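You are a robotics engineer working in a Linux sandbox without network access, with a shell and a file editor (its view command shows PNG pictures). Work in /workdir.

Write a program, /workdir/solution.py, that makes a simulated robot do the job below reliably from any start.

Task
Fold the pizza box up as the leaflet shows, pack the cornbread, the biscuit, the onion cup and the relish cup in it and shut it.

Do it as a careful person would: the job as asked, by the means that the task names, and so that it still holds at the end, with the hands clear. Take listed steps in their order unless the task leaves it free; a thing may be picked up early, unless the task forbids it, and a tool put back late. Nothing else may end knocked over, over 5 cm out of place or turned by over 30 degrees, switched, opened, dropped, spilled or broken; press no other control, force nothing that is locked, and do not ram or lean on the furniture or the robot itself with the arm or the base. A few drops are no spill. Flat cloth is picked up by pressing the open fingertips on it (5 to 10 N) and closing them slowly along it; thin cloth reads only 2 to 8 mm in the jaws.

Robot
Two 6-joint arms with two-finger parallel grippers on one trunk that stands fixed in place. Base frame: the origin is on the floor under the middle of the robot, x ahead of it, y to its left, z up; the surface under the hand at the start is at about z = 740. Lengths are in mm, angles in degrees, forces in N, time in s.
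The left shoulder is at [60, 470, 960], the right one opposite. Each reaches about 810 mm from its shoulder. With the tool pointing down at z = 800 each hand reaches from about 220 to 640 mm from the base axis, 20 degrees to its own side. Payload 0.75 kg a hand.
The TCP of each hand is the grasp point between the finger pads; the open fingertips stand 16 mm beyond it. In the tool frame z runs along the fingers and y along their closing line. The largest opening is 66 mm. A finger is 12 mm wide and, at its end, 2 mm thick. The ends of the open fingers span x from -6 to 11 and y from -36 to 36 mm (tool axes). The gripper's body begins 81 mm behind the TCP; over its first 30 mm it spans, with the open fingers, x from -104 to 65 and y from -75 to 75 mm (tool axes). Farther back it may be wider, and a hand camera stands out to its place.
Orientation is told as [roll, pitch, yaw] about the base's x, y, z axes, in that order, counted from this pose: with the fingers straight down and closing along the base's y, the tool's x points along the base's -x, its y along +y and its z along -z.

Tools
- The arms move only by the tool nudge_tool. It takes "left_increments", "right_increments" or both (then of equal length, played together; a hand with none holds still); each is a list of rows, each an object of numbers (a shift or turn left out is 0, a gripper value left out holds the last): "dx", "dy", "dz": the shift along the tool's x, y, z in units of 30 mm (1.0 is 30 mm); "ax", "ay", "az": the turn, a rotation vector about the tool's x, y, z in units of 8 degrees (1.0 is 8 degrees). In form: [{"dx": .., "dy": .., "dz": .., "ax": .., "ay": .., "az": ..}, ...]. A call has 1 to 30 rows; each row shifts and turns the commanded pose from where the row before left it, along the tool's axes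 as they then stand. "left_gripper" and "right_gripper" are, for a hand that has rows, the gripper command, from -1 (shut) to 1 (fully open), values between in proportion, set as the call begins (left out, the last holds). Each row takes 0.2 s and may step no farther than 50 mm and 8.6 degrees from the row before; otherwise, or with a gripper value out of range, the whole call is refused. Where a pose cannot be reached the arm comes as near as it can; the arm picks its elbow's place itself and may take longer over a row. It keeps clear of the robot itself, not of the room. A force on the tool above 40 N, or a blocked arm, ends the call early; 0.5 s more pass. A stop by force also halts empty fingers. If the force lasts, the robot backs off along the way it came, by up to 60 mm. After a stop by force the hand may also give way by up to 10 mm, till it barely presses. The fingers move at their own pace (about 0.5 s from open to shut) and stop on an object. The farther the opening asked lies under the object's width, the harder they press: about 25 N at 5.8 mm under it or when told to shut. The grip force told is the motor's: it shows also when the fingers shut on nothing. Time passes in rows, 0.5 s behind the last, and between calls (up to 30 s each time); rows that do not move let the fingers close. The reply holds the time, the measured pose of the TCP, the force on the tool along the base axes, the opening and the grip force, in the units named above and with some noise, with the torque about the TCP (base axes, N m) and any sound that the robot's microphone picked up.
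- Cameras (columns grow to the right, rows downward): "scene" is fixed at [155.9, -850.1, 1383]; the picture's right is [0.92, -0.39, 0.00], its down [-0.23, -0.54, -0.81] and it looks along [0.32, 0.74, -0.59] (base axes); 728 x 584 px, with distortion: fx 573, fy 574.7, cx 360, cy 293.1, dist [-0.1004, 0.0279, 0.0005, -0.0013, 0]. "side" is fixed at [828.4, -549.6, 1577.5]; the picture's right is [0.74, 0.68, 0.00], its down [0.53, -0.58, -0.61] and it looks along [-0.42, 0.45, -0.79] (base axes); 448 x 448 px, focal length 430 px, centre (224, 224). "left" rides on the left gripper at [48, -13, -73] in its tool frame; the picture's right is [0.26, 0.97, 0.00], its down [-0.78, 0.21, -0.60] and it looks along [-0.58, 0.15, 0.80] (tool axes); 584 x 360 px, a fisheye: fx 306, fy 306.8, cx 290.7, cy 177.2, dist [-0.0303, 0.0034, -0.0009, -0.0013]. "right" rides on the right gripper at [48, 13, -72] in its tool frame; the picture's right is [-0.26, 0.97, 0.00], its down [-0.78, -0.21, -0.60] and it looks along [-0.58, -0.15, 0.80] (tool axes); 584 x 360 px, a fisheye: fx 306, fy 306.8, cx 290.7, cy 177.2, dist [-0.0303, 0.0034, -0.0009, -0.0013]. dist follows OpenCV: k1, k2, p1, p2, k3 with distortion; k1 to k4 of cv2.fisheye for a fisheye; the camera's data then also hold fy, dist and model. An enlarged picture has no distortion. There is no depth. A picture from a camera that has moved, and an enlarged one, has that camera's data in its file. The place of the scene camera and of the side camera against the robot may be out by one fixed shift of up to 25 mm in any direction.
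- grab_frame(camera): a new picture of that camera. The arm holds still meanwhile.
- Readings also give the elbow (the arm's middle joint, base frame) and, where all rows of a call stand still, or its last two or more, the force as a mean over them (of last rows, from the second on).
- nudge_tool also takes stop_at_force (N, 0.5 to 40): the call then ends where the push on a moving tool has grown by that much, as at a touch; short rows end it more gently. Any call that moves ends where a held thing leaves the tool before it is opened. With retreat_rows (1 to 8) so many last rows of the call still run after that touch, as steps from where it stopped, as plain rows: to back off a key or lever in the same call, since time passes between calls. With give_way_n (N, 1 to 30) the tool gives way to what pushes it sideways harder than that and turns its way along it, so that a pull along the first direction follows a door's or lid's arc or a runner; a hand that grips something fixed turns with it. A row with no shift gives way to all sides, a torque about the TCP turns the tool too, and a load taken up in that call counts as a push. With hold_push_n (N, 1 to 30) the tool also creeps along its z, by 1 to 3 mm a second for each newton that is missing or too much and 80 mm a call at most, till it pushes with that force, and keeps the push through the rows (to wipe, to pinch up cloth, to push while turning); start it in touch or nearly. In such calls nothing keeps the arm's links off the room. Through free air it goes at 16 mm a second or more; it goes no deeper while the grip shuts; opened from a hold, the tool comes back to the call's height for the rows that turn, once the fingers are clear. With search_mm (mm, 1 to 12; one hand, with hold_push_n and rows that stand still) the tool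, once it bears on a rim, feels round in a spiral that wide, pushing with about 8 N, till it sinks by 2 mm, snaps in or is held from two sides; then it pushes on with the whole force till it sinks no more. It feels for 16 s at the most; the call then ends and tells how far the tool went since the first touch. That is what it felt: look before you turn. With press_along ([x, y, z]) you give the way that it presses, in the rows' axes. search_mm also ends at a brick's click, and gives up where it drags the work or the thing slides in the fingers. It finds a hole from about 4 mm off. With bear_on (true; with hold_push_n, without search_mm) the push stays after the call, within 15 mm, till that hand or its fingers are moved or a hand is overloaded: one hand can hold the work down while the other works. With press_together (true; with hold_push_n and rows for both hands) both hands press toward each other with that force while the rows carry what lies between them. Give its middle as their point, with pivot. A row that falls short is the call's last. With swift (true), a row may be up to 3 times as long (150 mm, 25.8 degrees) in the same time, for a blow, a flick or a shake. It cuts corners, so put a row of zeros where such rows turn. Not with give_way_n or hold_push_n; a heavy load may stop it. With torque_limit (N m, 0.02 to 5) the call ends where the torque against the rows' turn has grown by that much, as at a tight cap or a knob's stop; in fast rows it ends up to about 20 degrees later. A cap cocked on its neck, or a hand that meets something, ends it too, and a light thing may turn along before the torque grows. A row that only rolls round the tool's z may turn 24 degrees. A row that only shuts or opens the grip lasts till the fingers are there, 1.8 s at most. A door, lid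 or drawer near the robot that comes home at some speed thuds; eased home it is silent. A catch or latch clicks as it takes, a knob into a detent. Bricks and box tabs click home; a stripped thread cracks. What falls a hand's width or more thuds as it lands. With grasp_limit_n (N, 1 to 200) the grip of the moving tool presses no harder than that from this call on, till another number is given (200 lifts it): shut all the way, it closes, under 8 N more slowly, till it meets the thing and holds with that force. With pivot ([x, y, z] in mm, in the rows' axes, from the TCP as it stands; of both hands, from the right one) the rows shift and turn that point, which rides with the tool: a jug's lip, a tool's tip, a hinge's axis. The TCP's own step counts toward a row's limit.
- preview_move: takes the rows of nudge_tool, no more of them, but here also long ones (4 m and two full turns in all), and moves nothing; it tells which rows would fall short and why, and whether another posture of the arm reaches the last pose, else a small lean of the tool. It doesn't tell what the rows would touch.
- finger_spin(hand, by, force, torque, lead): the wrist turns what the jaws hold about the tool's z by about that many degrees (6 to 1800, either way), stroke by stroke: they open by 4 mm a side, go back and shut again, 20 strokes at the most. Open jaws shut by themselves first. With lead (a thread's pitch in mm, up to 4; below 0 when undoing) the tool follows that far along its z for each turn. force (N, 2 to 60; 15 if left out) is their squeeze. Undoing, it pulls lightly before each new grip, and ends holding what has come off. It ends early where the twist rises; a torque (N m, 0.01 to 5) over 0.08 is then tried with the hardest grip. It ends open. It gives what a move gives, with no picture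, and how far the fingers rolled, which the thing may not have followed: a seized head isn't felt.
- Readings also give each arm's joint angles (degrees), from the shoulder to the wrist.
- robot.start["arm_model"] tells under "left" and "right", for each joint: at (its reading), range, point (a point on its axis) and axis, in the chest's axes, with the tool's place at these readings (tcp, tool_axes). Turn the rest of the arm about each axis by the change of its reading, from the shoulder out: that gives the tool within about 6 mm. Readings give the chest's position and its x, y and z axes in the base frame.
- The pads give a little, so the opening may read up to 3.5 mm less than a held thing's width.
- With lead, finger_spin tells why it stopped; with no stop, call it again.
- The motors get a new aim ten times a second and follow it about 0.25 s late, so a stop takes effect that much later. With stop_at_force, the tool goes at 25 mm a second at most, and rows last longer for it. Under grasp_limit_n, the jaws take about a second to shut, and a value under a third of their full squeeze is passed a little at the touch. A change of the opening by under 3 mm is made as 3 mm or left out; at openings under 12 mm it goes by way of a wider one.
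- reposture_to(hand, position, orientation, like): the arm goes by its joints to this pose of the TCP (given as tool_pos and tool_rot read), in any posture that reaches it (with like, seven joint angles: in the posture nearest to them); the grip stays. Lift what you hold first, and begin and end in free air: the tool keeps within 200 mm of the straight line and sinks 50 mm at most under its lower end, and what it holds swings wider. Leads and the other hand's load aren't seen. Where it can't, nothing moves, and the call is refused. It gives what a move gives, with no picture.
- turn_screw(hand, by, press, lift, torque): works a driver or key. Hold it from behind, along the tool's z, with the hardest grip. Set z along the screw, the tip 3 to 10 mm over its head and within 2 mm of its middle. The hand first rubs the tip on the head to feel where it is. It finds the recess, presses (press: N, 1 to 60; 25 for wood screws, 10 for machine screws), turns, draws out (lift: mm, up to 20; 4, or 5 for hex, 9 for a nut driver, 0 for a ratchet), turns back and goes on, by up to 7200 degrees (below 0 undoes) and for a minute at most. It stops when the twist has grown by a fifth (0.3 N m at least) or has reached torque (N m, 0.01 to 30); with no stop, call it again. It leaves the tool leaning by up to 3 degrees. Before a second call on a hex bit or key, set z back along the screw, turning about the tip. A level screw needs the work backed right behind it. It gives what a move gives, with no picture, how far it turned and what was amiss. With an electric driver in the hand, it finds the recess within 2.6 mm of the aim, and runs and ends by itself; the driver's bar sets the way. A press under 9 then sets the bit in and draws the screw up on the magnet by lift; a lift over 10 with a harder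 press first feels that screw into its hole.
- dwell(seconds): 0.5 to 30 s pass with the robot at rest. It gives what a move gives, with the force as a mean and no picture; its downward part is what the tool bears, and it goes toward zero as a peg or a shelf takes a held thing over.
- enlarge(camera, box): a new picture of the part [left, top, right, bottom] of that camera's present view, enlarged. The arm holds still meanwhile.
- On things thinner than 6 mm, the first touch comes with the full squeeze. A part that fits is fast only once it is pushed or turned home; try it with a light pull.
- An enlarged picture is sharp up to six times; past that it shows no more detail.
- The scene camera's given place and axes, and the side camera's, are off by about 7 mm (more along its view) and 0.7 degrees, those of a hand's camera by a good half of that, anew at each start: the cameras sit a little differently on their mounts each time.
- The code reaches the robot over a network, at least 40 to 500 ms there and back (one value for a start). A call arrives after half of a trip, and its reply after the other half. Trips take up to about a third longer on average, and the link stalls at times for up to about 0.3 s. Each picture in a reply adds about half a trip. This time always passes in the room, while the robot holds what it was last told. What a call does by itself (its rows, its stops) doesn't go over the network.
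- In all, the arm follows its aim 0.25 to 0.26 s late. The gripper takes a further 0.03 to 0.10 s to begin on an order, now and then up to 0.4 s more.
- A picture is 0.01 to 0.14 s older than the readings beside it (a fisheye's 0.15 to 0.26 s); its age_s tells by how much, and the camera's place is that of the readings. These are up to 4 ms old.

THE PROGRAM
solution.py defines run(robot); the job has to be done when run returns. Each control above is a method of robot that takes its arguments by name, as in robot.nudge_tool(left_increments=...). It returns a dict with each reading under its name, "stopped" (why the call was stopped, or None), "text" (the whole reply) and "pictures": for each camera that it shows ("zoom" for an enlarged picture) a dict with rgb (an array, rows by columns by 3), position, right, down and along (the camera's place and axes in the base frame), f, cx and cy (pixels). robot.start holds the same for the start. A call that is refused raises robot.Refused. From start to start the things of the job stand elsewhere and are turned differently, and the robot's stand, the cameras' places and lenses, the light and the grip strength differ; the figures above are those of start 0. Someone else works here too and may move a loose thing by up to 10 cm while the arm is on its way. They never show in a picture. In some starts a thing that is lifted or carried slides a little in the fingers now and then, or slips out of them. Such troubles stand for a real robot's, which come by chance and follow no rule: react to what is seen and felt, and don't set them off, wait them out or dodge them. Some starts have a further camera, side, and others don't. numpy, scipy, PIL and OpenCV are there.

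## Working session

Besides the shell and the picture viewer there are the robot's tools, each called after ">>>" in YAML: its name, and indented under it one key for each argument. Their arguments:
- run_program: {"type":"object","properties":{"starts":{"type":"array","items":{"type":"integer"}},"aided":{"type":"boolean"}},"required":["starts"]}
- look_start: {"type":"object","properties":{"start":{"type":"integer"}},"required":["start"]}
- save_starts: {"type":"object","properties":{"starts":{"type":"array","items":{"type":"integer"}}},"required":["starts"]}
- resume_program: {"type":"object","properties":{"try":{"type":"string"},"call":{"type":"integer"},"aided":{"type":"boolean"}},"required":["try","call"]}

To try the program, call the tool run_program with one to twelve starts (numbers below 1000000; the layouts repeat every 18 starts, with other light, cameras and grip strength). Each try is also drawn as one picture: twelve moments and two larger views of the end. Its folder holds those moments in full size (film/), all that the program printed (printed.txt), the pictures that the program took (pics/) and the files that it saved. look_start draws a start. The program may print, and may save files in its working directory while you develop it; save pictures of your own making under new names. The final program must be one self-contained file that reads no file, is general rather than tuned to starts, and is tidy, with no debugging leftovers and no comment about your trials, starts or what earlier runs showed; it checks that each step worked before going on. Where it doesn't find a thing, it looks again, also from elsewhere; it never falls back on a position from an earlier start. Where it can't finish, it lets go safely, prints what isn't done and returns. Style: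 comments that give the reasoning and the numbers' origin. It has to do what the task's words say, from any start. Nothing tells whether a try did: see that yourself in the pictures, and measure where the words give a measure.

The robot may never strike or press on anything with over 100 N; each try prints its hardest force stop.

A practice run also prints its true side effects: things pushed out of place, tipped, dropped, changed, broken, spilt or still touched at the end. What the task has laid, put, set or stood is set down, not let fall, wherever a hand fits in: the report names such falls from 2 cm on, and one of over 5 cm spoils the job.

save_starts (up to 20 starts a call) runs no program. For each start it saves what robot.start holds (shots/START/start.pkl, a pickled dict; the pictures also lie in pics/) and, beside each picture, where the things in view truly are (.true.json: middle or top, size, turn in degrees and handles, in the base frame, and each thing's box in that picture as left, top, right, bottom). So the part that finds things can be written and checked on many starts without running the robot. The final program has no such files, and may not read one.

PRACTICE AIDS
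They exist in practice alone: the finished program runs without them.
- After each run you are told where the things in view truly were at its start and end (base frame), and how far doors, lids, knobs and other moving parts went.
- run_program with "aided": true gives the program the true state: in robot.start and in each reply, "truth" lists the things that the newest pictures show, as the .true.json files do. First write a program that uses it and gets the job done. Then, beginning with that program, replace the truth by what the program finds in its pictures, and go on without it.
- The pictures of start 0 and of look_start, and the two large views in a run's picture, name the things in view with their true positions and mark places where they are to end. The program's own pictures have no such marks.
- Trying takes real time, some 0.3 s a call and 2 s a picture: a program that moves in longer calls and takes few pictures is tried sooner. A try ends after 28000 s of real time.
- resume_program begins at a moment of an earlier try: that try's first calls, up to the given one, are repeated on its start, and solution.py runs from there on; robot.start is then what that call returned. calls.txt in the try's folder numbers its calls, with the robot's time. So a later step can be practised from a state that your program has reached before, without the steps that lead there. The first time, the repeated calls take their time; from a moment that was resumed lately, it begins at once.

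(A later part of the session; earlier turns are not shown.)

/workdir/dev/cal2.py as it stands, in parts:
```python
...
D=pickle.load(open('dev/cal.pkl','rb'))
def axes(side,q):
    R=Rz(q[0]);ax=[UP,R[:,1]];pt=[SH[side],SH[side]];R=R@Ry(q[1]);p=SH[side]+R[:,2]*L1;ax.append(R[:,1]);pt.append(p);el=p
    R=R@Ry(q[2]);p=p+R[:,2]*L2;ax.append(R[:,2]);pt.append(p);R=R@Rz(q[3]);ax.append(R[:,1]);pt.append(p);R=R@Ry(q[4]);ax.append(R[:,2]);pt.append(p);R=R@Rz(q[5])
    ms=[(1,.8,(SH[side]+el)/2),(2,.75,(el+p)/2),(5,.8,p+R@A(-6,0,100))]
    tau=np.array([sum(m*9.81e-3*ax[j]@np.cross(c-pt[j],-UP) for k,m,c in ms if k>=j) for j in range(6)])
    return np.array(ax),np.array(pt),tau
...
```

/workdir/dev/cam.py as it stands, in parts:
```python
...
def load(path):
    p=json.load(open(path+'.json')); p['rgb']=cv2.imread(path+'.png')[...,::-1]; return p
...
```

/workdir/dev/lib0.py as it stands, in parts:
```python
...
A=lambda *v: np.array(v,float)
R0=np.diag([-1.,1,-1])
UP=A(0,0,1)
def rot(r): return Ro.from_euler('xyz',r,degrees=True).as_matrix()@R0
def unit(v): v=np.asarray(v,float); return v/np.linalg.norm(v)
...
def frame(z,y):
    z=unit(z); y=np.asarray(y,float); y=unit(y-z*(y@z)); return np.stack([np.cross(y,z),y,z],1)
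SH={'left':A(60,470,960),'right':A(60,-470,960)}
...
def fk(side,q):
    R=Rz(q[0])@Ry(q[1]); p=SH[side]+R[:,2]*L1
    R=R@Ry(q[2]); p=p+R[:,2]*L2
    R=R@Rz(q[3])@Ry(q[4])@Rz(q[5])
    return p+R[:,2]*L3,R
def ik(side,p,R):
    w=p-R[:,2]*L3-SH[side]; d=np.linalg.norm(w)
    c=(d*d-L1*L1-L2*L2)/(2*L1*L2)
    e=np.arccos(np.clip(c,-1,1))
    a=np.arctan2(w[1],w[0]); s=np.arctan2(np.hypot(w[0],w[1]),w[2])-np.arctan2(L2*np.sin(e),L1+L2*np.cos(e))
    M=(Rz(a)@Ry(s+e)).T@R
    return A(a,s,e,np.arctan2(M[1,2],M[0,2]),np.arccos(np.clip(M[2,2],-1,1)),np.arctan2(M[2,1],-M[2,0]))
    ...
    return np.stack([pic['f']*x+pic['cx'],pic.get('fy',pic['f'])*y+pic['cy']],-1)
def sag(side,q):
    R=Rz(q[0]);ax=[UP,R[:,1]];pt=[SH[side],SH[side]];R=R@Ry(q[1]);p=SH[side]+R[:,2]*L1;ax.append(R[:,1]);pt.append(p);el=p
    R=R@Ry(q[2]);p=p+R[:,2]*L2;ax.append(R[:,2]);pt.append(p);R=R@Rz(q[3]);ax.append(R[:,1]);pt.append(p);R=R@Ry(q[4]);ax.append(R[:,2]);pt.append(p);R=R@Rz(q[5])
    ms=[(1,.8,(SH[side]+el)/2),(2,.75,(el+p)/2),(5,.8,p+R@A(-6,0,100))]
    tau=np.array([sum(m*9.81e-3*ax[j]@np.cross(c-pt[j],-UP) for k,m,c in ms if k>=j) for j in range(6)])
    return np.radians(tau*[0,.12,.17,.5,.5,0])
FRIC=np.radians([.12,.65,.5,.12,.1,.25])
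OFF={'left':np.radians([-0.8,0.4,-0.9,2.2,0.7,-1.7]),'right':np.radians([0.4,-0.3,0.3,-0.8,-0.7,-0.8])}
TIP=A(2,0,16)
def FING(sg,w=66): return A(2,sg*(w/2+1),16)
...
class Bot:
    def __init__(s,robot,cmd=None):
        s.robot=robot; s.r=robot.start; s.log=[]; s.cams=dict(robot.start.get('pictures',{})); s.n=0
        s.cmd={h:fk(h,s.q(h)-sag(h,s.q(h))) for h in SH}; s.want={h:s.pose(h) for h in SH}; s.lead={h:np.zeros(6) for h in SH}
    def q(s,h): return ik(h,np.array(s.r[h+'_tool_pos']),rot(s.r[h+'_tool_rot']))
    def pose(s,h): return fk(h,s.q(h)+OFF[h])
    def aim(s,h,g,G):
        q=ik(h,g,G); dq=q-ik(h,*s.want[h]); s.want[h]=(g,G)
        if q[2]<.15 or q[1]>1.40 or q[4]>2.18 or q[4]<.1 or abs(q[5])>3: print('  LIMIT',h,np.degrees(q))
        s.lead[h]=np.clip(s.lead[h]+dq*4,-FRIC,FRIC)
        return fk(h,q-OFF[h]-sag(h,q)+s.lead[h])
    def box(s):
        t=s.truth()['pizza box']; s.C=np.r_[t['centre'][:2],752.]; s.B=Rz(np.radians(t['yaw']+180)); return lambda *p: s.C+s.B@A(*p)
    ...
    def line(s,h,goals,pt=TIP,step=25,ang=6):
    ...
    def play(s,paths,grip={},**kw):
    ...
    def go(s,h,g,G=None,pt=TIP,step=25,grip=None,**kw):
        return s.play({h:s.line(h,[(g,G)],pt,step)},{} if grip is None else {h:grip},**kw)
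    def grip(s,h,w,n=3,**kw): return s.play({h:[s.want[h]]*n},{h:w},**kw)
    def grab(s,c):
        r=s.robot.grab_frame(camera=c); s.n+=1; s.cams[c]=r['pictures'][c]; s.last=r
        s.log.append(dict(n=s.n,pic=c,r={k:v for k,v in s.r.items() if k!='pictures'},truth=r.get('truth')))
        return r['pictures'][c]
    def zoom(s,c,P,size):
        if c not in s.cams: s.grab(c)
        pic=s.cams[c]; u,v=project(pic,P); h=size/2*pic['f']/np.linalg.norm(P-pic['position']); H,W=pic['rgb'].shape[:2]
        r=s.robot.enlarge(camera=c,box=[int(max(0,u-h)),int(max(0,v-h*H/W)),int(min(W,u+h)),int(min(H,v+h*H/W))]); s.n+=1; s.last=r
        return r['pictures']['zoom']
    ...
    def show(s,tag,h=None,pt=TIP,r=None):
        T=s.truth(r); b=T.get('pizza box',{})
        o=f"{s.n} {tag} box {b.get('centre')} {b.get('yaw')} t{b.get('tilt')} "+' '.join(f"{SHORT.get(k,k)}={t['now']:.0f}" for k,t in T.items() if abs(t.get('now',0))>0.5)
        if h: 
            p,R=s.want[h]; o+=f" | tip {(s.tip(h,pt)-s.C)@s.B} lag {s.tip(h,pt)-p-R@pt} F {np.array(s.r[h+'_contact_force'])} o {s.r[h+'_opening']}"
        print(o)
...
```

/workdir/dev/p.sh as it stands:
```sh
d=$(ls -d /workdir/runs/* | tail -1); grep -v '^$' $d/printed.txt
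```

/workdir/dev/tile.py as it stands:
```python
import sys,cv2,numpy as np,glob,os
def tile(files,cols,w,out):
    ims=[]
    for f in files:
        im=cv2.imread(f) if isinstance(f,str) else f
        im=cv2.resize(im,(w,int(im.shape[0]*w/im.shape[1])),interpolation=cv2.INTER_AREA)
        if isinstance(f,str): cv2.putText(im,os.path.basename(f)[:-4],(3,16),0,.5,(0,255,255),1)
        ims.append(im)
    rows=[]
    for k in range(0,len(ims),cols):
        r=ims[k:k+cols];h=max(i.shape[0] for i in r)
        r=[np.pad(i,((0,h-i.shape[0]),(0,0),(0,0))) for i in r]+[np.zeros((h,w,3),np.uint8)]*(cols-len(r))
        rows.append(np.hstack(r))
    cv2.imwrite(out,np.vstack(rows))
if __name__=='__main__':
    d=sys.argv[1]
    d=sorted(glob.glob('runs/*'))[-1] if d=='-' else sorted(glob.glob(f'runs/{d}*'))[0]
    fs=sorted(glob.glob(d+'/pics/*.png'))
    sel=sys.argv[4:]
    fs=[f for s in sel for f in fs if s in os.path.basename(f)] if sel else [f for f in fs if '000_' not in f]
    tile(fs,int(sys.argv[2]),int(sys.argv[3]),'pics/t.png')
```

```bash
cd /workdir; sh dev/p.sh; python3 dev/tile.py - 3 450
```

```text
3 l box [452.0, -150.0, 753.0] -179.0 t0  | tip [-12.3  74.2   8.5] lag [-2.3  4.2 -3.5] F [-11.5  12.6   4. ] o 65.9
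4 l box [455.0, -155.0, 753.0] -180.0 t0  | tip [-7.8 67.1  8.1] lag [ 2.3 -2.8 10.1] F [-9.9 12.1  8.9] o 66.0
5 r box [455.0, -155.0, 753.0] -180.0 t0  | tip [-156.8  -62.5   13.7] lag [-2.8 -2.5 -1.3] F [1.  2.4 3.4] o 66.0
6 r box [455.0, -155.0, 753.0] -180.0 t0  | tip [-154.7  -61.6    0.7] lag [-0.7 -1.6  3.7] F [-8.6 -5.6 23.2] o 65.0
8 r box [455.0, -156.0, 753.0] -180.0 t0  | tip [-151.5  -58.4    0.9] lag [-2.5  1.6  2.9] F [-8.2 -7.1 13. ] o 65.5
9 r box [455.0, -156.0, 753.0] -180.0 t0  | tip [-148.1  -56.4    1.1] lag [-3.1  3.6  3.1] F [-8.8 -4.9 13.7] o 65.5
10 r box [455.0, -156.0, 753.0] -180.0 t0  | tip [-145.   -55.4    1.1] lag [-3.   4.6  3.1] F [-8.4 -4.9 12.1] o 65.6
11 r box [458.0, -155.0, 753.0] -178.0 t0  | tip [-141.7  -55.4    1. ] lag [-2.7  4.6  3. ] F [-7.5 -5.2 11.2] o 65.5
12 r box [460.0, -155.0, 753.0] -178.0 t0  | tip [-138.3  -55.     1.2] lag [-2.3  5.   3.2] F [-7.4 -5.2 12.1] o 65.5
15 5 box [461.0, -155.0, 753.0] -177.0 t0  | tip [-134.9  -57.     4.6] lag [0.5 3.  0.7] F [ 1.4  3.1 -5.8] o 66.0
16 10 box [461.0, -155.0, 753.0] -177.0 t0  | tip [-134.5  -57.5    8.6] lag [0.3 2.5 0.9] F [ 0.6  1.2 -5.2] o 66.0
17 20 box [461.0, -155.0, 753.0] -177.0 t0  | tip [-133.8  -58.9   14.8] lag [-0.9  1.1 -0.2] F [-1.2  0.4 -4.7] o 66.0
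18 30 box [461.0, -155.0, 753.0] -177.0 t0  | tip [-131.6  -60.2   21.3] lag [-2.  -0.2 -0.7] F [-1.3 -2.  -5.3] o 66.0
19 45 box [461.0, -155.0, 753.0] -177.0 t0  | tip [-124.6  -59.7   30.3] lag [-2.   0.3 -0.8] F [-2.  -0.6 -6.5] o 66.0
20 60 box [461.0, -155.0, 753.0] -177.0 t0  | tip [-116.8  -60.5   37.3] lag [-3.3 -0.5 -0.8] F [-1.8 -1.9 -5.6] o 66.0
23 45 box [461.0, -155.0, 753.0] -177.0 t0  | tip [-124.9  -61.5   28.4] lag [-2.2 -1.5 -2.7] F [2.  1.  3.4] o 66.0
24 30 box [461.0, -155.0, 753.0] -177.0 t0  | tip [-130.4  -62.2   20.8] lag [-0.8 -2.2 -1.2] F [1.6 2.2 2.7] o 66.0
25 20 box [461.0, -155.0, 753.0] -177.0 t0  | tip [-134.1  -63.8   13.1] lag [-1.3 -3.8 -2. ] F [1.1 1.5 2.7] o 66.0
26 10 box [461.0, -155.0, 753.0] -177.0 t0  | tip [-135.5  -62.8    5.7] lag [-0.7 -2.8 -2. ] F [1.4 1.8 3.6] o 66.0
26 10s box [461.0, -155.0, 753.0] -177.0 t0 
```

View /workdir/pics/t.png

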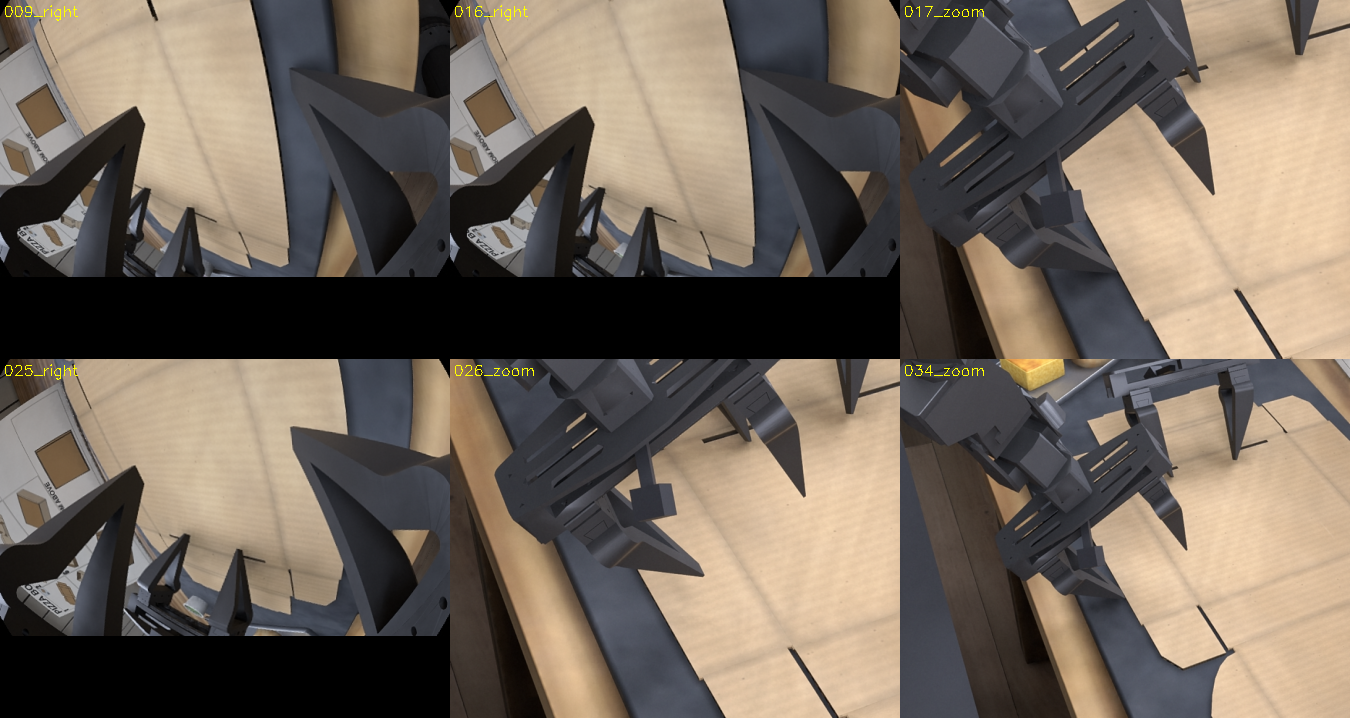

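```bash
cd /workdir
cat > /tmp/t.py <<'E'
import sys;sys.path.insert(0,'dev')
from cal2 import *
np.set_printoptions(precision=2)
for d in sorted(glob.glob('runs/00[57]*')):
    log=pickle.load(open(d+'/log.pkl','rb'));s=pickle.load(open(f'shots/{d[-1]}/start.pkl','rb'))
    for h in SH:
        p0,Rs=np.array(s[h+'_tool_pos']),rot(s[h+'_tool_rot']);q=ik(h,p0,Rs);p1,R1=fk(h,q-sag(h,q)) if '005' in d else (p0,Rs);D=R1@Rs.T
        X=[];Y=[];Q=[]
        for l in log:
            if 'paths' not in l or h not in l['paths']: continue
            r=l['r'];p=np.array(r[h+'_tool_pos']);q=ik(h,p,rot(r[h+'_tool_rot']));c=l['cmd'][h];qc=ik(h,p1+D@(c[0]-p0),D@c[1])
            ax,pt,_=axes(h,q);Y.append(np.cross(ax,p-pt)@r[h+'_contact_force']/1000+ax@r[h+'_torque']);X.append(q-qc-sag(h,q));Q.append(q)
        X,Y,Q=np.array(X),np.array(Y),np.array(Q)
        if len(X)>8:
            M=np.c_[Q,np.ones(len(Q))] if '005' in d else np.ones((len(Q),1));X=X-M@np.linalg.lstsq(M,X,rcond=None)[0];Y=Y-M@np.linalg.lstsq(M,Y,rcond=None)[0]
            print(d[5:],h[0],'k',Y.std(0)/X.std(0),'corr',np.array([np.corrcoef(X[:,j],Y[:,j])[0,1] for j in range(6)]))
E
python3 /tmp/t.py
```

```text
005_start0 l k [196.71 105.45 225.14  31.49 318.66  15.07] corr [0.15 0.23 0.61 0.38 0.26 0.43]
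005_start0 r k [318.4   83.6  201.17  90.48 301.63   8.49] corr [ 0.24 -0.01  0.81 -0.22 -0.29  0.79]
005_start1 l k [184.82  81.74 226.25  36.72 257.72   9.21] corr [-0.25  0.27  0.88 -0.37 -0.21  0.44]
005_start1 r k [339.19  68.79 187.51  41.16 281.44   9.23] corr [-0.08 -0.32  0.87 -0.01 -0.42  0.63]
005_start2 l k [268.41  63.76 204.03  56.9  321.45  11.57] corr [-0.48  0.16  0.87 -0.03 -0.31  0.58]
005_start2 r k [133.62 117.93 170.3   76.35 199.9   12.49] corr [-0.54  0.24  0.78  0.19 -0.13  0.77]
007_start0 r k [ 41.34 162.92 214.5   34.65 189.37   5.23] corr [0.3  0.95 0.89 0.12 0.22 0.37]
```

```bash
cd /workdir; python3 - <<'E'
s=open('dev/lib0.py').read()
s=s.replace("def sag(side,q):","def sag(side,q,F=None,at=None):").replace("    return np.radians(tau*[0,.12,.17,.5,.5,0])","    if F is not None: return np.cross(ax,at-np.array(pt))@F/1000/KP\n    return np.radians(tau*[0,.12,.17,.5,.5,0])\nKP=A(45,265,227,10,37,10)")
s=s.replace("def aim(s,h,g,G):","def aim(s,h,g,G,F=None,pt=TIP):\n        if F is not None: s.force[h]=(F,pt)")
s=s.replace("return fk(h,q-OFF[h]-sag(h,q)+s.lead[h])","return fk(h,q-OFF[h]-sag(h,q)+s.lead[h]+sag(h,q,s.force[h][0],g+G@s.force[h][1]))")
s=s.replace("s.lead={h:np.zeros(6) for h in SH}","s.lead={h:np.zeros(6) for h in SH}; s.force={h:(np.zeros(3),TIP) for h in SH}")
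s=s.replace("    def grip(s,h","""    def press(s,h,F,pt=TIP,n=4):
        F0=s.force[h][0]; return s.play({h:[s.want[h]+(F0+(F-F0)*(k+1)/n,pt) for k in range(n)]})
    def dq(s,h): return np.round(np.degrees(s.q(h)+OFF[h]-ik(h,*s.want[h])),2)
    def grip(s,h""")
open('dev/lib0.py','w').write(s)
E
cat > dev/e2.py <<'E'
def main(b):
    W=b.box()
    RL=frame(A(.1,-.7,-1),A(1,0,.1))
    RL=frame(A(0,-.7,-1),A(1,0,0))
    f=FING(1)
    b.go('right',W(-170,-30,100),frame(A(.8,0,-1),A(-1,0,0)),f)
    b.go('left',W(20,30,50),RL)
    b.go('left',W(20,30,12),step=10); b.show('l','left')
    b.go('left',W(20,30,6),step=2); b.show('l','left');print(b.dq('left'))
    for F in (5,10,15):
        b.press('left',-UP*F); b.show(F,'left');print(b.dq('left'))
    W=b.box();y=-10
    b.go('right',W(-154,y,15),pt=f)
    b.go('right',W(-154,y,1),pt=f,step=3);b.show('r','right',f)
    b.press('right',-UP*2,f)
    for x in (-147,-144,-141,-138,-135):
        b.go('right',W(x,y,1),pt=f,step=2);b.show('r','right',f)
    b.grab('right');b.zoom('scene',W(-120,-20,20),250)
    for a in (5,10,20,30,45,60):
        r=44
        b.go('right',W(-91.5-r*np.cos(np.radians(a)),y,r*np.sin(np.radians(a))),pt=f,step=3);b.show(a,'right',f)
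    b.grab('right');b.zoom('scene',W(-120,-20,20),250)
    for a in (45,30,20,10):
        b.go('right',W(-91.5-r*np.cos(np.radians(a)),y,r*np.sin(np.radians(a))),pt=f,step=3);b.show(a,'right',f)
    b.r=b.robot.dwell(seconds=10);b.show('10s')
E
cat dev/lib0.py dev/e2.py > solution.py
```

```text
(no output)
```

>>> run_program:
  starts: [0]
  aided: true

```text
start 0: the program ran to its end; ended at 50 s after 30 calls; force stops 0; side effects: pz box is still touched; pz box right side is still touched; picture: runs/008_start0/film.png
truly, at the start (base frame, mm): pizza box middle [452.0, -150.0, 753.0], turned -179.0 degrees; cornbread middle [334.0, 158.0, 770.0], turned -68.0 degrees; pizza box inside top [452.0, -151.0, 755.0], turned -179.0 degrees; biscuit middle [406.0, 170.0, 769.0], turned 103.0 degrees; onion cup middle [490.0, 164.0, 766.0], turned 91.0 degrees; relish cup middle [569.0, 165.0, 766.0], turned 91.0 degrees; sheet pan middle [435.0, 220.0, 757.0], turned 126.0 degrees; pizza box right side middle [334.0, -151.0, 753.0], turned to 0.0 degrees (shut 90.0, open 0.0); pizza box right front ear middle [333.0, -29.0, 753.0], turned to -0.0 degrees (shut 90.0, open 0.0); black packing board middle [453.0, -171.0, 746.0], turned -89.0 degrees; pizza box front wall middle [451.0, -26.0, 753.0], turned to -0.0 degrees (shut 90.0, open 0.0); pizza box right back ear middle [336.0, -274.0, 753.0], turned to 0.0 degrees (shut 90.0, open 0.0); pizza box inner wall middle [450.0, 33.0, 753.0], turned to 0.0 degrees (shut 90.0, open 0.0); pizza box wall top middle [451.0, 3.0, 753.0], turned to -0.0 degrees (shut 90.0, open 0.0); pizza box back wall middle [454.0, -273.0, 753.0], turned to -0.0 degrees (shut 90.0, open 0.0); pizza box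 left side middle [570.0, -148.0, 753.0], turned to 0.0 degrees (shut 90.0, open 0.0)
truly, at the end (base frame, mm): pizza box middle [455.0, -146.0, 753.0], turned -178.0 degrees; cornbread middle [334.0, 159.0, 770.0], turned -68.0 degrees; pizza box inside top [455.0, -148.0, 755.0], turned -178.0 degrees; biscuit middle [406.0, 170.0, 769.0], turned 103.0 degrees; onion cup middle [490.0, 164.0, 766.0], turned 91.0 degrees; relish cup middle [569.0, 165.0, 766.0], turned 91.0 degrees; pizza box right side middle [337.0, -151.0, 753.0], turned to -0.0 degrees (shut 90.0, open 0.0); pizza box front wall middle [450.0, -23.0, 753.0], turned to 0.0 degrees (shut 90.0, open 0.0); pizza box wall top middle [449.0, 7.0, 753.0], turned to -0.0 degrees (shut 90.0, open 0.0); black packing board middle [453.0, -171.0, 746.0], turned -89.0 degrees; pizza box right back ear middle [342.0, -273.0, 753.0], turned to 0.0 degrees (shut 90.0, open 0.0); pizza box inner wall middle [448.0, 36.0, 753.0], turned to -0.0 degrees (shut 90.0, open 0.0); pizza box left front ear middle [568.0, -19.0, 754.0], turned to 0.0 degrees (shut 90.0, open 0.0); pizza box left side middle [573.0, -142.0, 753.0], turned to 0.0 degrees (shut 90.0, open 0.0); pizza box right front ear middle [332.0, -28.0, 753.0], turned to 0.0 degrees (shut 90.0, open 0.0); pizza box back wall middle [460.0, -269.0, 753.0], turned to -0.0 degrees (shut 90.0, open 0.0)
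truly, parts that move: pizza box right side turns from 90 (shut) to 0 (open) degrees: 0 at the start, 0 to 0 on the way, -0 at the end; pizza box right front ear turns from 90 (shut) to 0 (open) degrees: -0 at the start, -0 to -0 on the way, 0 at the end; pizza box front wall turns from 90 (shut) to 0 (open) degrees: -0 at the start, -0 to -0 on the way, 0 at the end; pizza box right back ear turns from 90 (shut) to 0 (open) degrees: 0 at the start, 0 to 0 on the way, 0 at the end; pizza box inner wall turns from 90 (shut) to 0 (open) degrees: 0 at the start, 0 to 0 on the way, -0 at the end; pizza box wall top turns from 90 (shut) to 0 (open) degrees: -0 at the start, -0 to -0 on the way, -0 at the end; pizza box back wall turns from 90 (shut) to 0 (open) degrees: -0 at the start, -0 to -0 on the way, -0 at the end; pizza box left side turns from 90 (shut) to 0 (open) degrees: 0 at the start, 0 to 0 on the way, 0 at the end
```

```bash
cd /workdir; sh dev/p.sh; python3 dev/tile.py - 4 380
```

```text
  LIMIT left [-48.7  85.8   1.6 -21.7  66.9  39.7]
  LIMIT left [-48.7  88.2   0.  -24.5  66.2  46.2]
  LIMIT left [-48.7  89.    0.  -24.6  65.4  46.6]
  LIMIT left [-48.7  89.9   0.  -24.8  64.6  47. ]
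  LIMIT left [-48.7  90.8   0.  -25.   63.8  47.4]
  LIMIT left [-48.7  91.7   0.  -25.2  63.   47.8]
  !! 3 None ['left hand out of reach, approached as far as the arm can: row 2 (row 2: joint 2 at its end (1 is at the shoulder); short by 10.0 mm and 0.0 degrees)'] None
3 l box [452.0, -150.0, 753.0] -179.0 t0  | tip [ 9.  44.  49.9] lag [-11.3  13.9  37.9] F [-6.2  6.   4.3] o 66.0
  LIMIT left [-48.7  91.9   0.  -25.2  62.8  47.9]
  LIMIT left [-48.7  92.    0.  -25.2  62.7  48. ]
  LIMIT left [-48.7  92.2   0.  -25.3  62.5  48.1]
4 l box [452.0, -150.0, 753.0] -179.0 t0  | tip [ 9.3 44.5 42.7] lag [-11.   14.3  36.7] F [-1.8  1.9  4.2] o 66.0
[  0.1 -10.2  14.   -1.2  -4.5   2.5]
  LIMIT left [-48.7  92.2   0.  -25.3  62.5  48.1]
  LIMIT left [-48.7  92.2   0.  -25.3  62.5  48.1]
  LIMIT left [-48.7  92.2   0.  -25.3  62.5  48.1]
  LIMIT left [-48.7  92.2   0.  -25.3  62.5  48.1]
  !! 5 None ['left hand out of reach, approached as far as the arm can: row 3 (row 3: joint 2 at its end (1 is at the shoulder); short by 4.0 mm and 1.0 degrees)'] None
5 5 box [452.0, -150.0, 753.0] -179.0 t0  | tip [ 7.2 50.4 26.1] lag [-13.1  20.2  20.1] F [ 4.1 -4.6  1.8] o 66.0
[  0.1 -10.   16.3  -0.8  -5.4   3.2]
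  LIMIT left [-48.7  92.2   0.  -25.3  62.5  48.1]
  LIMIT left [-48.7  92.2   0.  -25.3  62.5  48.1]
  LIMIT left [-48.7  92.2   0.  -25.3  62.5  48.1]
  LIMIT left [-48.7  92.2   0.  -25.3  62.5  48.1]
6 10 box [452.0, -150.0, 753.0] -179.0 t0  | tip [ 7.2 60.3 10.5] lag [-13.3  30.1   4.5] F [ 3.5 -3.8  1.3] o 66.0
[ 0.1 -9.9 18.   1.5 -5.5  3.2]
  LIMIT left [-48.7  92.2   0.  -25.3  62.5  48.1]
  LIMIT left [-48.7  92.2   0.  -25.3  62.5  48.1]
  LIMIT left [-48.7  92.2   0.  -25.3  62.5  48.1]
  LIMIT left [-48.7  92.2   0.  -25.3  62.5  48.1]
7 15 box [452.0, -149.0, 753.0] -179.0 t0  | tip [ 6.9 62.   8.7] lag [-13.7  31.7   2.7] F [ 7.7 -8.9  5.6] o 65.7
[ -0.2 -10.2  18.5   2.8  -5.6   2.6]
9 r box [452.0, -149.0, 753.0] -179.0 t0  | tip [-153.3  -11.5    1.1] lag [ 0.8 -1.5  0.1] F [-2.6 -6.7  6.1] o 65.7
11 r box [452.0, -149.0, 753.0] -179.0 t0  | tip [-150.7   -8.     1. ] lag [-3.7  1.9  0. ] F [-6.7 -7.6 10.3] o 65.3
12 r box [452.0, -149.0, 753.0] -179.0 t0  | tip [-149.2   -6.8    1.1] lag [-5.3  3.1  0.1] F [-6.8 -6.1 11. ] o 65.5
13 r box [452.0, -149.0, 753.0] -179.0 t0  | tip [-146.6   -6.3    1.2] lag [-5.6  3.6  0.2] F [-6.  -5.2  9.2] o 65.5
14 r box [453.0, -148.0, 753.0] -179.0 t0  | tip [-144.5   -4.9    1.2] lag [-6.6  5.   0.2] F [-6.6 -4.9  9.6] o 65.5
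15 r box [455.0, -146.0, 753.0] -178.0 t0  | tip [-142.    -5.2    1.1] lag [-7.1  4.6  0.1] F [-6.7 -4.4  9.5] o 65.5
18 5 box [455.0, -146.0, 753.0] -178.0 t0  | tip [-142.3   -6.1    1.4] lag [-7.1  3.8 -2.5] F [-1.7  2.9 -2.3] o 66.0
19 10 box [455.0, -146.0, 753.0] -178.0 t0  | tip [-137.8   -7.9    6.2] lag [-3.   2.1 -1.5] F [ 2.3  3.9 -5.5] o 66.0
20 20 box [455.0, -146.0, 753.0] -178.0 t0  | tip [-137.6   -9.8   11.4] lag [-4.8  0.2 -3.7] F [-1.  -1.9 -6.3] o 66.0
21 30 box [455.0, -146.0, 753.0] -178.0 t0  | tip [-133.8   -9.8   19.7] lag [-4.2  0.1 -2.3] F [-0.6 -1.1 -5.6] o 66.0
22 45 box [455.0, -146.0, 753.0] -178.0 t0  | tip [-126.9  -10.3   27. ] lag [-4.3 -0.4 -4.1] F [-2.  -1.8 -5.2] o 66.0
23 60 box [455.0, -146.0, 753.0] -178.0 t0  | tip [-117.6   -9.2   34.1] lag [-4.1  0.8 -4. ] F [-1.7 -2.2 -5.1] o 66.0
26 45 box [455.0, -146.0, 753.0] -178.0 t0  | tip [-124.7  -12.7   25.9] lag [-2.1 -2.7 -5.2] F [1.2 2.  3.1] o 66.0
27 30 box [455.0, -146.0, 753.0] -178.0 t0  | tip [-132.4  -12.1   18.6] lag [-2.7 -2.1 -3.4] F [2.4 2.  2.7] o 66.0
28 20 box [455.0, -146.0, 753.0] -178.0 t0  | tip [-134.4  -13.1   12.5] lag [-1.5 -3.1 -2.6] F [1.6 2.1 3.4] o 66.0
29 10 box [455.0, -146.0, 753.0] -178.0 t0  | tip [-137.1  -13.3    5.4] lag [-2.2 -3.4 -2.3] F [1.6 1.7 2.4] o 66.0
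29 10s box [455.0, -146.0, 753.0] -178.0 t0 
```

View /workdir/pics/t.png

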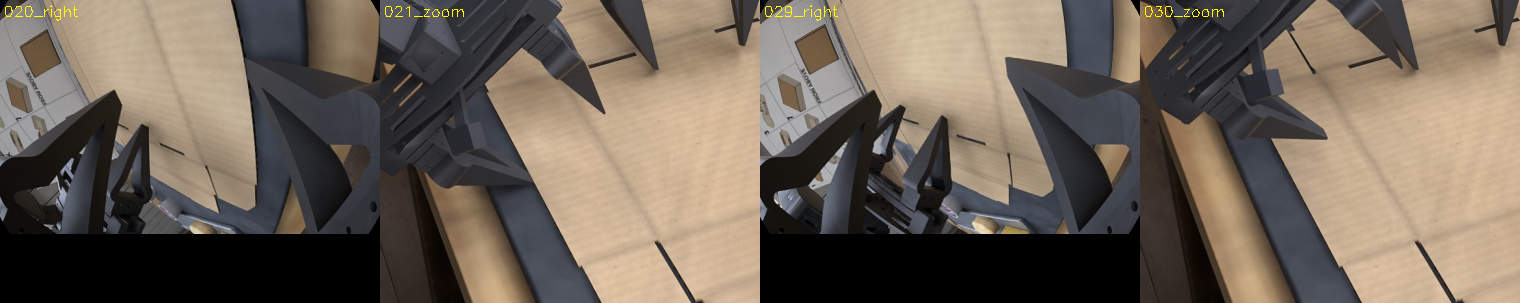

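```bash
cd /workdir
cat > dev/dry.py <<'E'
import sys,json,os;sys.path.insert(0,'/workdir/dev')
from lib0 import *
n=sys.argv[1] if len(sys.argv)>1 else '0'
BODY=np.array([[x,y,z] for x in(-17,17) for y in(-75,0,75) for z in(-72,-100)]+[[62,y,-78] for y in(-20,20)]+[[x,y,z] for x in(-60,-104) for y in(-22,22) for z in(-95,-135)]+[[0,0,-140],[0,0,-200]],float)
class Fake:
    class Refused(Exception): pass
    def __init__(s):
        s.start=pickle.load(open(f'/workdir/shots/{n}/start.pkl','rb'));s.start['truth']=json.load(open(f'/workdir/shots/{n}/pics/000_scene.true.json'))['things']
        s.r=dict(s.start);s.c={};s.n=0
        for h in SH: q=ik(h,np.array(s.r[h+'_tool_pos']),rot(s.r[h+'_tool_rot']));s.c[h]=fk(h,q-sag(h,q))
    def nudge_tool(s,**k):
        s.n+=1;s.r=dict(s.r);msg=set()
        for h in SH:
            for row in k.get(h+'_increments',[]):
                p,R=s.c[h];d=30*A(*[row.get(a,0) for a in('dx','dy','dz')]);w=8*A(*[row.get(a,0) for a in('ax','ay','az')])
                if np.linalg.norm(d)>50 or np.linalg.norm(w)>8.6: msg.add('STEP '+h)
                s.c[h]=(p+R@d,R@Ro.from_rotvec(np.radians(w)).as_matrix());q=ik(h,*s.c[h]);D=np.degrees(q)
                if D[1]>81 or D[2]<3 or D[4]>125 or D[4]<5 or abs(D[5])>174 or abs(D[3])>174: lim=D.round();msg.add('LIMIT '+h)
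                p,R=fk(h,q+sag(h,q));s.r[h+'_tool_pos']=list(p);s.r[h+'_tool_rot']=list(Ro.from_matrix(R@R0).as_euler('xyz',degrees=True))
                if (p+BODY@R.T)[:,2].min()<752: msg.add('BODYLOW '+h)
        a,b=[s.c[h][0]+BODY@s.c[h][1].T for h in SH];d=np.linalg.norm(a[:,None]-b,axis=2).min()
        if d<35: msg.add('CLOSE %d'%d)
        if msg: sys.stderr.write(f"{s.n} {msg} {lim if any('LIM' in m for m in msg) else ''}\n")
        return s.r
    def grab_frame(s,camera): s.n+=1;return s.r
    def dwell(s,seconds): return s.r
    def enlarge(s,camera,box): s.n+=1;return dict(s.r,pictures={'zoom':s.r['pictures'][camera]})
src=open('/workdir/solution.py').read();os.chdir('/tmp');g={}
import io,contextlib
with contextlib.redirect_stdout(io.StringIO()): exec(src,g);g['run'](Fake())
print('dry ok')
E
cat > dev/e2.py <<'E'
def radial(h,P,tilt):
    d=unit((P-SH[h])*[1,1,0]);t=np.radians(tilt);return frame(d*np.sin(t)-UP*np.cos(t),np.cross(UP,d))
def main(b):
    W=b.box()
    P=W(-158,-100,0)
    b.go('right',P+UP*30,radial('right',P,0),grip=0);b.go('right',P+UP*1,step=5);b.press('right',-UP*18);b.show('p','right');print(b.dq('right'))
    d=unit((P-SH['right'])*[1,1,0]);t=np.cross(UP,d);print(d,t)
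    for F in (2*t,4*t,0*t,-2*t,-4*t,0*t):
        b.press('right',-UP*18+F);b.grip('right',0,4);b.show(F,'right');print(b.dq('right'),b.r['right_contact_force']@t,b.r['right_torque'])
    b.press('right',0*UP);b.go('right',P+UP*50)
    f=FING(1)
    b.go('right',W(-170,0,100),frame(A(.3,0,-1),A(-1,0,0)),f,grip=66)
    P=W(30,70,3)
    b.go('left',P+UP*50,radial('left',P,42),grip=0)
    b.go('left',P+UP*10,step=10)
    b.go('left',P+UP*4,step=2); b.show('l','left');print(b.dq('left'))
    for F in (5,10,15):
        b.press('left',-UP*F); b.show(F,'left');print(b.dq('left'))
    W=b.box();y=70
    b.go('right',W(-152,y,15),pt=f)
    b.go('right',W(-152,y,1),pt=f,step=3);b.show('r','right',f)
    b.go('right',W(-145,y,0),pt=f,step=2);b.show('r','right',f)
    for F in (2,4):
        b.press('right',A(F,0,0),f);b.show(F,'right',f)
    b.grab('right');b.zoom('scene',W(-120,60,20),250)
    for a in (5,10,20,30,40,50):
        u=A(-np.cos(np.radians(a)),0,np.sin(np.radians(a)))
        b.play({'right':[p+(-4*u,f) for p in b.line('right',[(W(-91.5,y,1)+53*u,None)],f,3)]});b.show(a,'right',f)
    b.grab('right');b.zoom('scene',W(-120,60,20),250)
    b.press('right',0*UP,f);b.go('right',W(-160,y,50),pt=f);b.show('off')
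    b.r=b.robot.dwell(seconds=10);b.show('10s')
E
cat dev/lib0.py dev/e2.py > solution.py; python3 dev/dry.py
```

```text
dry ok37 {'CLOSE 34'} 
```

>>> run_program:
  starts: [0]
  aided: true

```text
start 0: the program ran to its end; ended at 71 s after 42 calls; force stops 0; side effects: pz box is still touched; picture: runs/009_start0/film.png
truly, at the start (base frame, mm): pizza box middle [452.0, -150.0, 753.0], turned -179.0 degrees; cornbread middle [334.0, 158.0, 770.0], turned -68.0 degrees; pizza box inside top [452.0, -151.0, 755.0], turned -179.0 degrees; biscuit middle [406.0, 170.0, 769.0], turned 103.0 degrees; onion cup middle [490.0, 164.0, 766.0], turned 91.0 degrees; relish cup middle [569.0, 165.0, 766.0], turned 91.0 degrees; sheet pan middle [435.0, 220.0, 757.0], turned 126.0 degrees; pizza box right side middle [334.0, -151.0, 753.0], turned to 0.0 degrees (shut 90.0, open 0.0); pizza box right front ear middle [333.0, -29.0, 753.0], turned to -0.0 degrees (shut 90.0, open 0.0); black packing board middle [453.0, -171.0, 746.0], turned -89.0 degrees; pizza box front wall middle [451.0, -26.0, 753.0], turned to -0.0 degrees (shut 90.0, open 0.0); pizza box right back ear middle [336.0, -274.0, 753.0], turned to 0.0 degrees (shut 90.0, open 0.0); pizza box inner wall middle [450.0, 33.0, 753.0], turned to 0.0 degrees (shut 90.0, open 0.0); pizza box wall top middle [451.0, 3.0, 753.0], turned to -0.0 degrees (shut 90.0, open 0.0); pizza box back wall middle [454.0, -273.0, 753.0], turned to -0.0 degrees (shut 90.0, open 0.0); pizza box left side middle [570.0, -148.0, 753.0], turned to 0.0 degrees (shut 90.0, open 0.0)
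truly, at the end (base frame, mm): pizza box middle [460.0, -141.0, 753.0], turned -180.0 degrees; cornbread middle [334.0, 159.0, 770.0], turned -68.0 degrees; pizza box inside top [460.0, -143.0, 755.0], turned -180.0 degrees; biscuit middle [406.0, 170.0, 769.0], turned 103.0 degrees; onion cup middle [490.0, 164.0, 766.0], turned 91.0 degrees; relish cup middle [569.0, 165.0, 766.0], turned 91.0 degrees; pizza box front wall middle [459.0, -18.0, 754.0], turned to 0.0 degrees (shut 90.0, open 0.0); pizza box wall top middle [459.0, 12.0, 754.0], turned to -0.0 degrees (shut 90.0, open 0.0); pizza box right front ear middle [341.0, -20.0, 754.0], turned to 0.0 degrees (shut 90.0, open 0.0); pizza box right side middle [342.0, -142.0, 754.0], turned to 0.0 degrees (shut 90.0, open 0.0); pizza box left front ear middle [577.0, -18.0, 754.0], turned to 0.0 degrees (shut 90.0, open 0.0); pizza box inner wall middle [458.0, 41.0, 754.0], turned to -0.0 degrees (shut 90.0, open 0.0); black packing board middle [453.0, -171.0, 746.0], turned -89.0 degrees; pizza box left side middle [578.0, -140.0, 754.0], turned to 0.0 degrees (shut 90.0, open 0.0); pizza box right back ear middle [343.0, -265.0, 754.0], turned to 0.0 degrees (shut 90.0, open 0.0); pizza box back wall middle [461.0, -265.0, 753.0], turned to -0.0 degrees (shut 90.0, open 0.0)
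truly, parts that move: pizza box right side turns from 90 (shut) to 0 (open) degrees: 0 at the start, 0 to 0 on the way, 0 at the end; pizza box right front ear turns from 90 (shut) to 0 (open) degrees: -0 at the start, -0 to -0 on the way, 0 at the end; pizza box front wall turns from 90 (shut) to 0 (open) degrees: -0 at the start, -0 to -0 on the way, 0 at the end; pizza box right back ear turns from 90 (shut) to 0 (open) degrees: 0 at the start, 0 to 0 on the way, 0 at the end; pizza box inner wall turns from 90 (shut) to 0 (open) degrees: 0 at the start, 0 to 0 on the way, -0 at the end; pizza box wall top turns from 90 (shut) to 0 (open) degrees: -0 at the start, -0 to -0 on the way, -0 at the end; pizza box back wall turns from 90 (shut) to 0 (open) degrees: -0 at the start, -0 to -0 on the way, -0 at the end; pizza box left side turns from 90 (shut) to 0 (open) degrees: 0 at the start, 0 to 0 on the way, 0 at the end
```

```bash
cd /workdir; sh dev/p.sh; python3 dev/tile.py - 4 380
```

```text
3 p box [452.0, -150.0, 753.0] -179.0 t0  | tip [-159.9 -101.2    0.8] lag [-1.9 -1.2 -0.2] F [ 1.2  0.9 25.9] o 0.0
[ 0.1 -0.1  0.3 -0.  -0.  -0.1]
[ 0.7  0.7 -0. ] [-0.7  0.7  0. ]
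5 [-1.4  1.5  0. ] box [452.0, -150.0, 753.0] -179.0 t0  | tip [-160.  -101.1    0.8] lag [-2.  -1.1 -0.2] F [ 5.  -2.4 26.6] o 0.0
[-0.3 -0.1  0.4  1.1 -0.  -0.2] -5.153166140804071 [-0.11, 0.02, 0.0]
7 [-2.7  2.9  0. ] box [452.0, -150.0, 753.0] -179.0 t0  | tip [-160.3 -101.     0.9] lag [-2.3 -1.  -0.1] F [ 5.  -8.3 24.9] o 0.0
[-0.4 -0.1  0.3  1.4  0.1 -0.1] -9.491948499418008 [-0.08, -0.27, 0.19]
9 [-0.  0.  0.] box [452.0, -150.0, 753.0] -179.0 t0  | tip [-160.  -101.     0.8] lag [-2.  -1.1 -0.2] F [-3.4 -2.8 27.8] o 0.0
[-0.2 -0.1  0.3  0.9 -0.  -0.8] 0.2449184989032147 [0.15, -0.12, 0.0]
11 [ 1.4 -1.5 -0. ] box [452.0, -150.0, 753.0] -179.0 t0  | tip [-159.9 -101.1    0.7] lag [-1.8 -1.1 -0.3] F [-4.3  4.8 25.7] o 0.0
[ 0.1 -0.1  0.3 -0.1 -0.  -0.8] 6.443741276543659 [0.11, 0.13, -0.1]
13 [ 2.7 -2.9 -0. ] box [452.0, -150.0, 753.0] -179.0 t0  | tip [-159.  -101.8    0.8] lag [-1.  -1.8 -0.2] F [-5.8  7.6 26.5] o 0.0
[ 0.2 -0.1  0.4 -1.  -0.1 -0.8] 9.519295746906405 [0.12, 0.17, 0.0]
15 [-0.  0.  0.] box [452.0, -150.0, 753.0] -179.0 t0  | tip [-159.1 -101.8    0.9] lag [-1.1 -1.8 -0.1] F [ 0.6 -0.2 29.5] o 0.0
[ 0.1 -0.2  0.4 -0.4 -0.1 -0.3] -0.5536658949375011 [-0.1, 0.02, 0.16]
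21 l box [453.0, -150.0, 753.0] -179.0 t0  | tip [29.3 67.6  9.3] lag [-0.7 -2.5  2.3] F [-5.6  6.2  3.3] o 0.0
[-0.1 -0.  -0.3 -0.6  0.   0.7]
22 5 box [453.0, -150.0, 753.0] -179.0 t0  | tip [29.5 67.4  9. ] lag [-0.5 -2.6  2. ] F [ 0.4 -0.1  9.1] o 0.0
[-0.2  0.1 -0.4  0.1  0.1  0.3]
23 10 box [453.0, -150.0, 753.0] -179.0 t0  | tip [29.4 67.6  8.8] lag [-0.6 -2.4  1.8] F [ 1.3 -0.8 11.2] o 0.0
[-0.2  0.1 -0.4  0.2  0.2  0.3]
24 15 box [452.0, -149.0, 753.0] -179.0 t0  | tip [28.5 69.3  8.7] lag [-1.5 -0.7  1.7] F [ 2.  -0.9 15.3] o 0.0
[-0.1 -0.1 -0.7 -0.2  1.4  0.6]
26 r box [452.0, -148.0, 753.0] -179.0 t0  | tip [-154.2   72.1    2.4] lag [-2.3  2.   1.4] F [-0.1  2.   3.7] o 65.6
27 r box [452.0, -148.0, 753.0] -179.0 t0  | tip [-153.2   70.6    0.8] lag [-8.2  0.4  0.8] F [-9.2 -9.7  6.9] o 64.9
28 2 box [452.0, -148.0, 753.0] -179.0 t0  | tip [-151.1   69.7    0.6] lag [-6.1 -0.5  0.6] F [-13.9 -12.2   8.1] o 64.1
29 4 box [454.0, -146.0, 753.0] -179.0 t0  | tip [-147.4   69.1    0.9] lag [-2.4 -0.9  0.9] F [-16.1 -12.    8.1] o 64.0
32 5 box [454.0, -146.0, 753.0] -179.0 t0  | tip [-145.8   67.     2.1] lag [-1.4 -3.9 -3.6] F [-11.5  -4.8  -6. ] o 63.6
33 10 box [455.0, -146.0, 753.0] -179.0 t0  | tip [-145.6   67.3    2.2] lag [-1.8 -3.7 -8. ] F [ -8.9  -0.9 -10.9] o 63.7
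34 20 box [455.0, -146.0, 753.0] -179.0 t0  | tip [-146.4   65.8    4.9] lag [ -5.   -5.1 -14.3] F [ -7.2   2.9 -13.8] o 63.7
35 30 box [456.0, -145.0, 753.0] -179.0 t0  | tip [-144.1   63.6   15.4] lag [ -6.6  -7.4 -12.1] F [-10.6  -1.5 -11. ] o 63.6
36 40 box [458.0, -143.0, 753.0] -179.0 t0  | tip [-140.2   63.5   22.5] lag [ -8.   -7.3 -12.5] F [-9.7 -4.8 -9.1] o 63.6
37 50 box [460.0, -141.0, 753.0] -180.0 t0  | tip [-137.6   64.7   27.2] lag [-11.9  -6.1 -14.4] F [-12.6  -4.9  -8.2] o 63.5
41 off box [460.0, -141.0, 753.0] -180.0 t0 
41 10s box [460.0, -141.0, 753.0] -180.0 t0 
```

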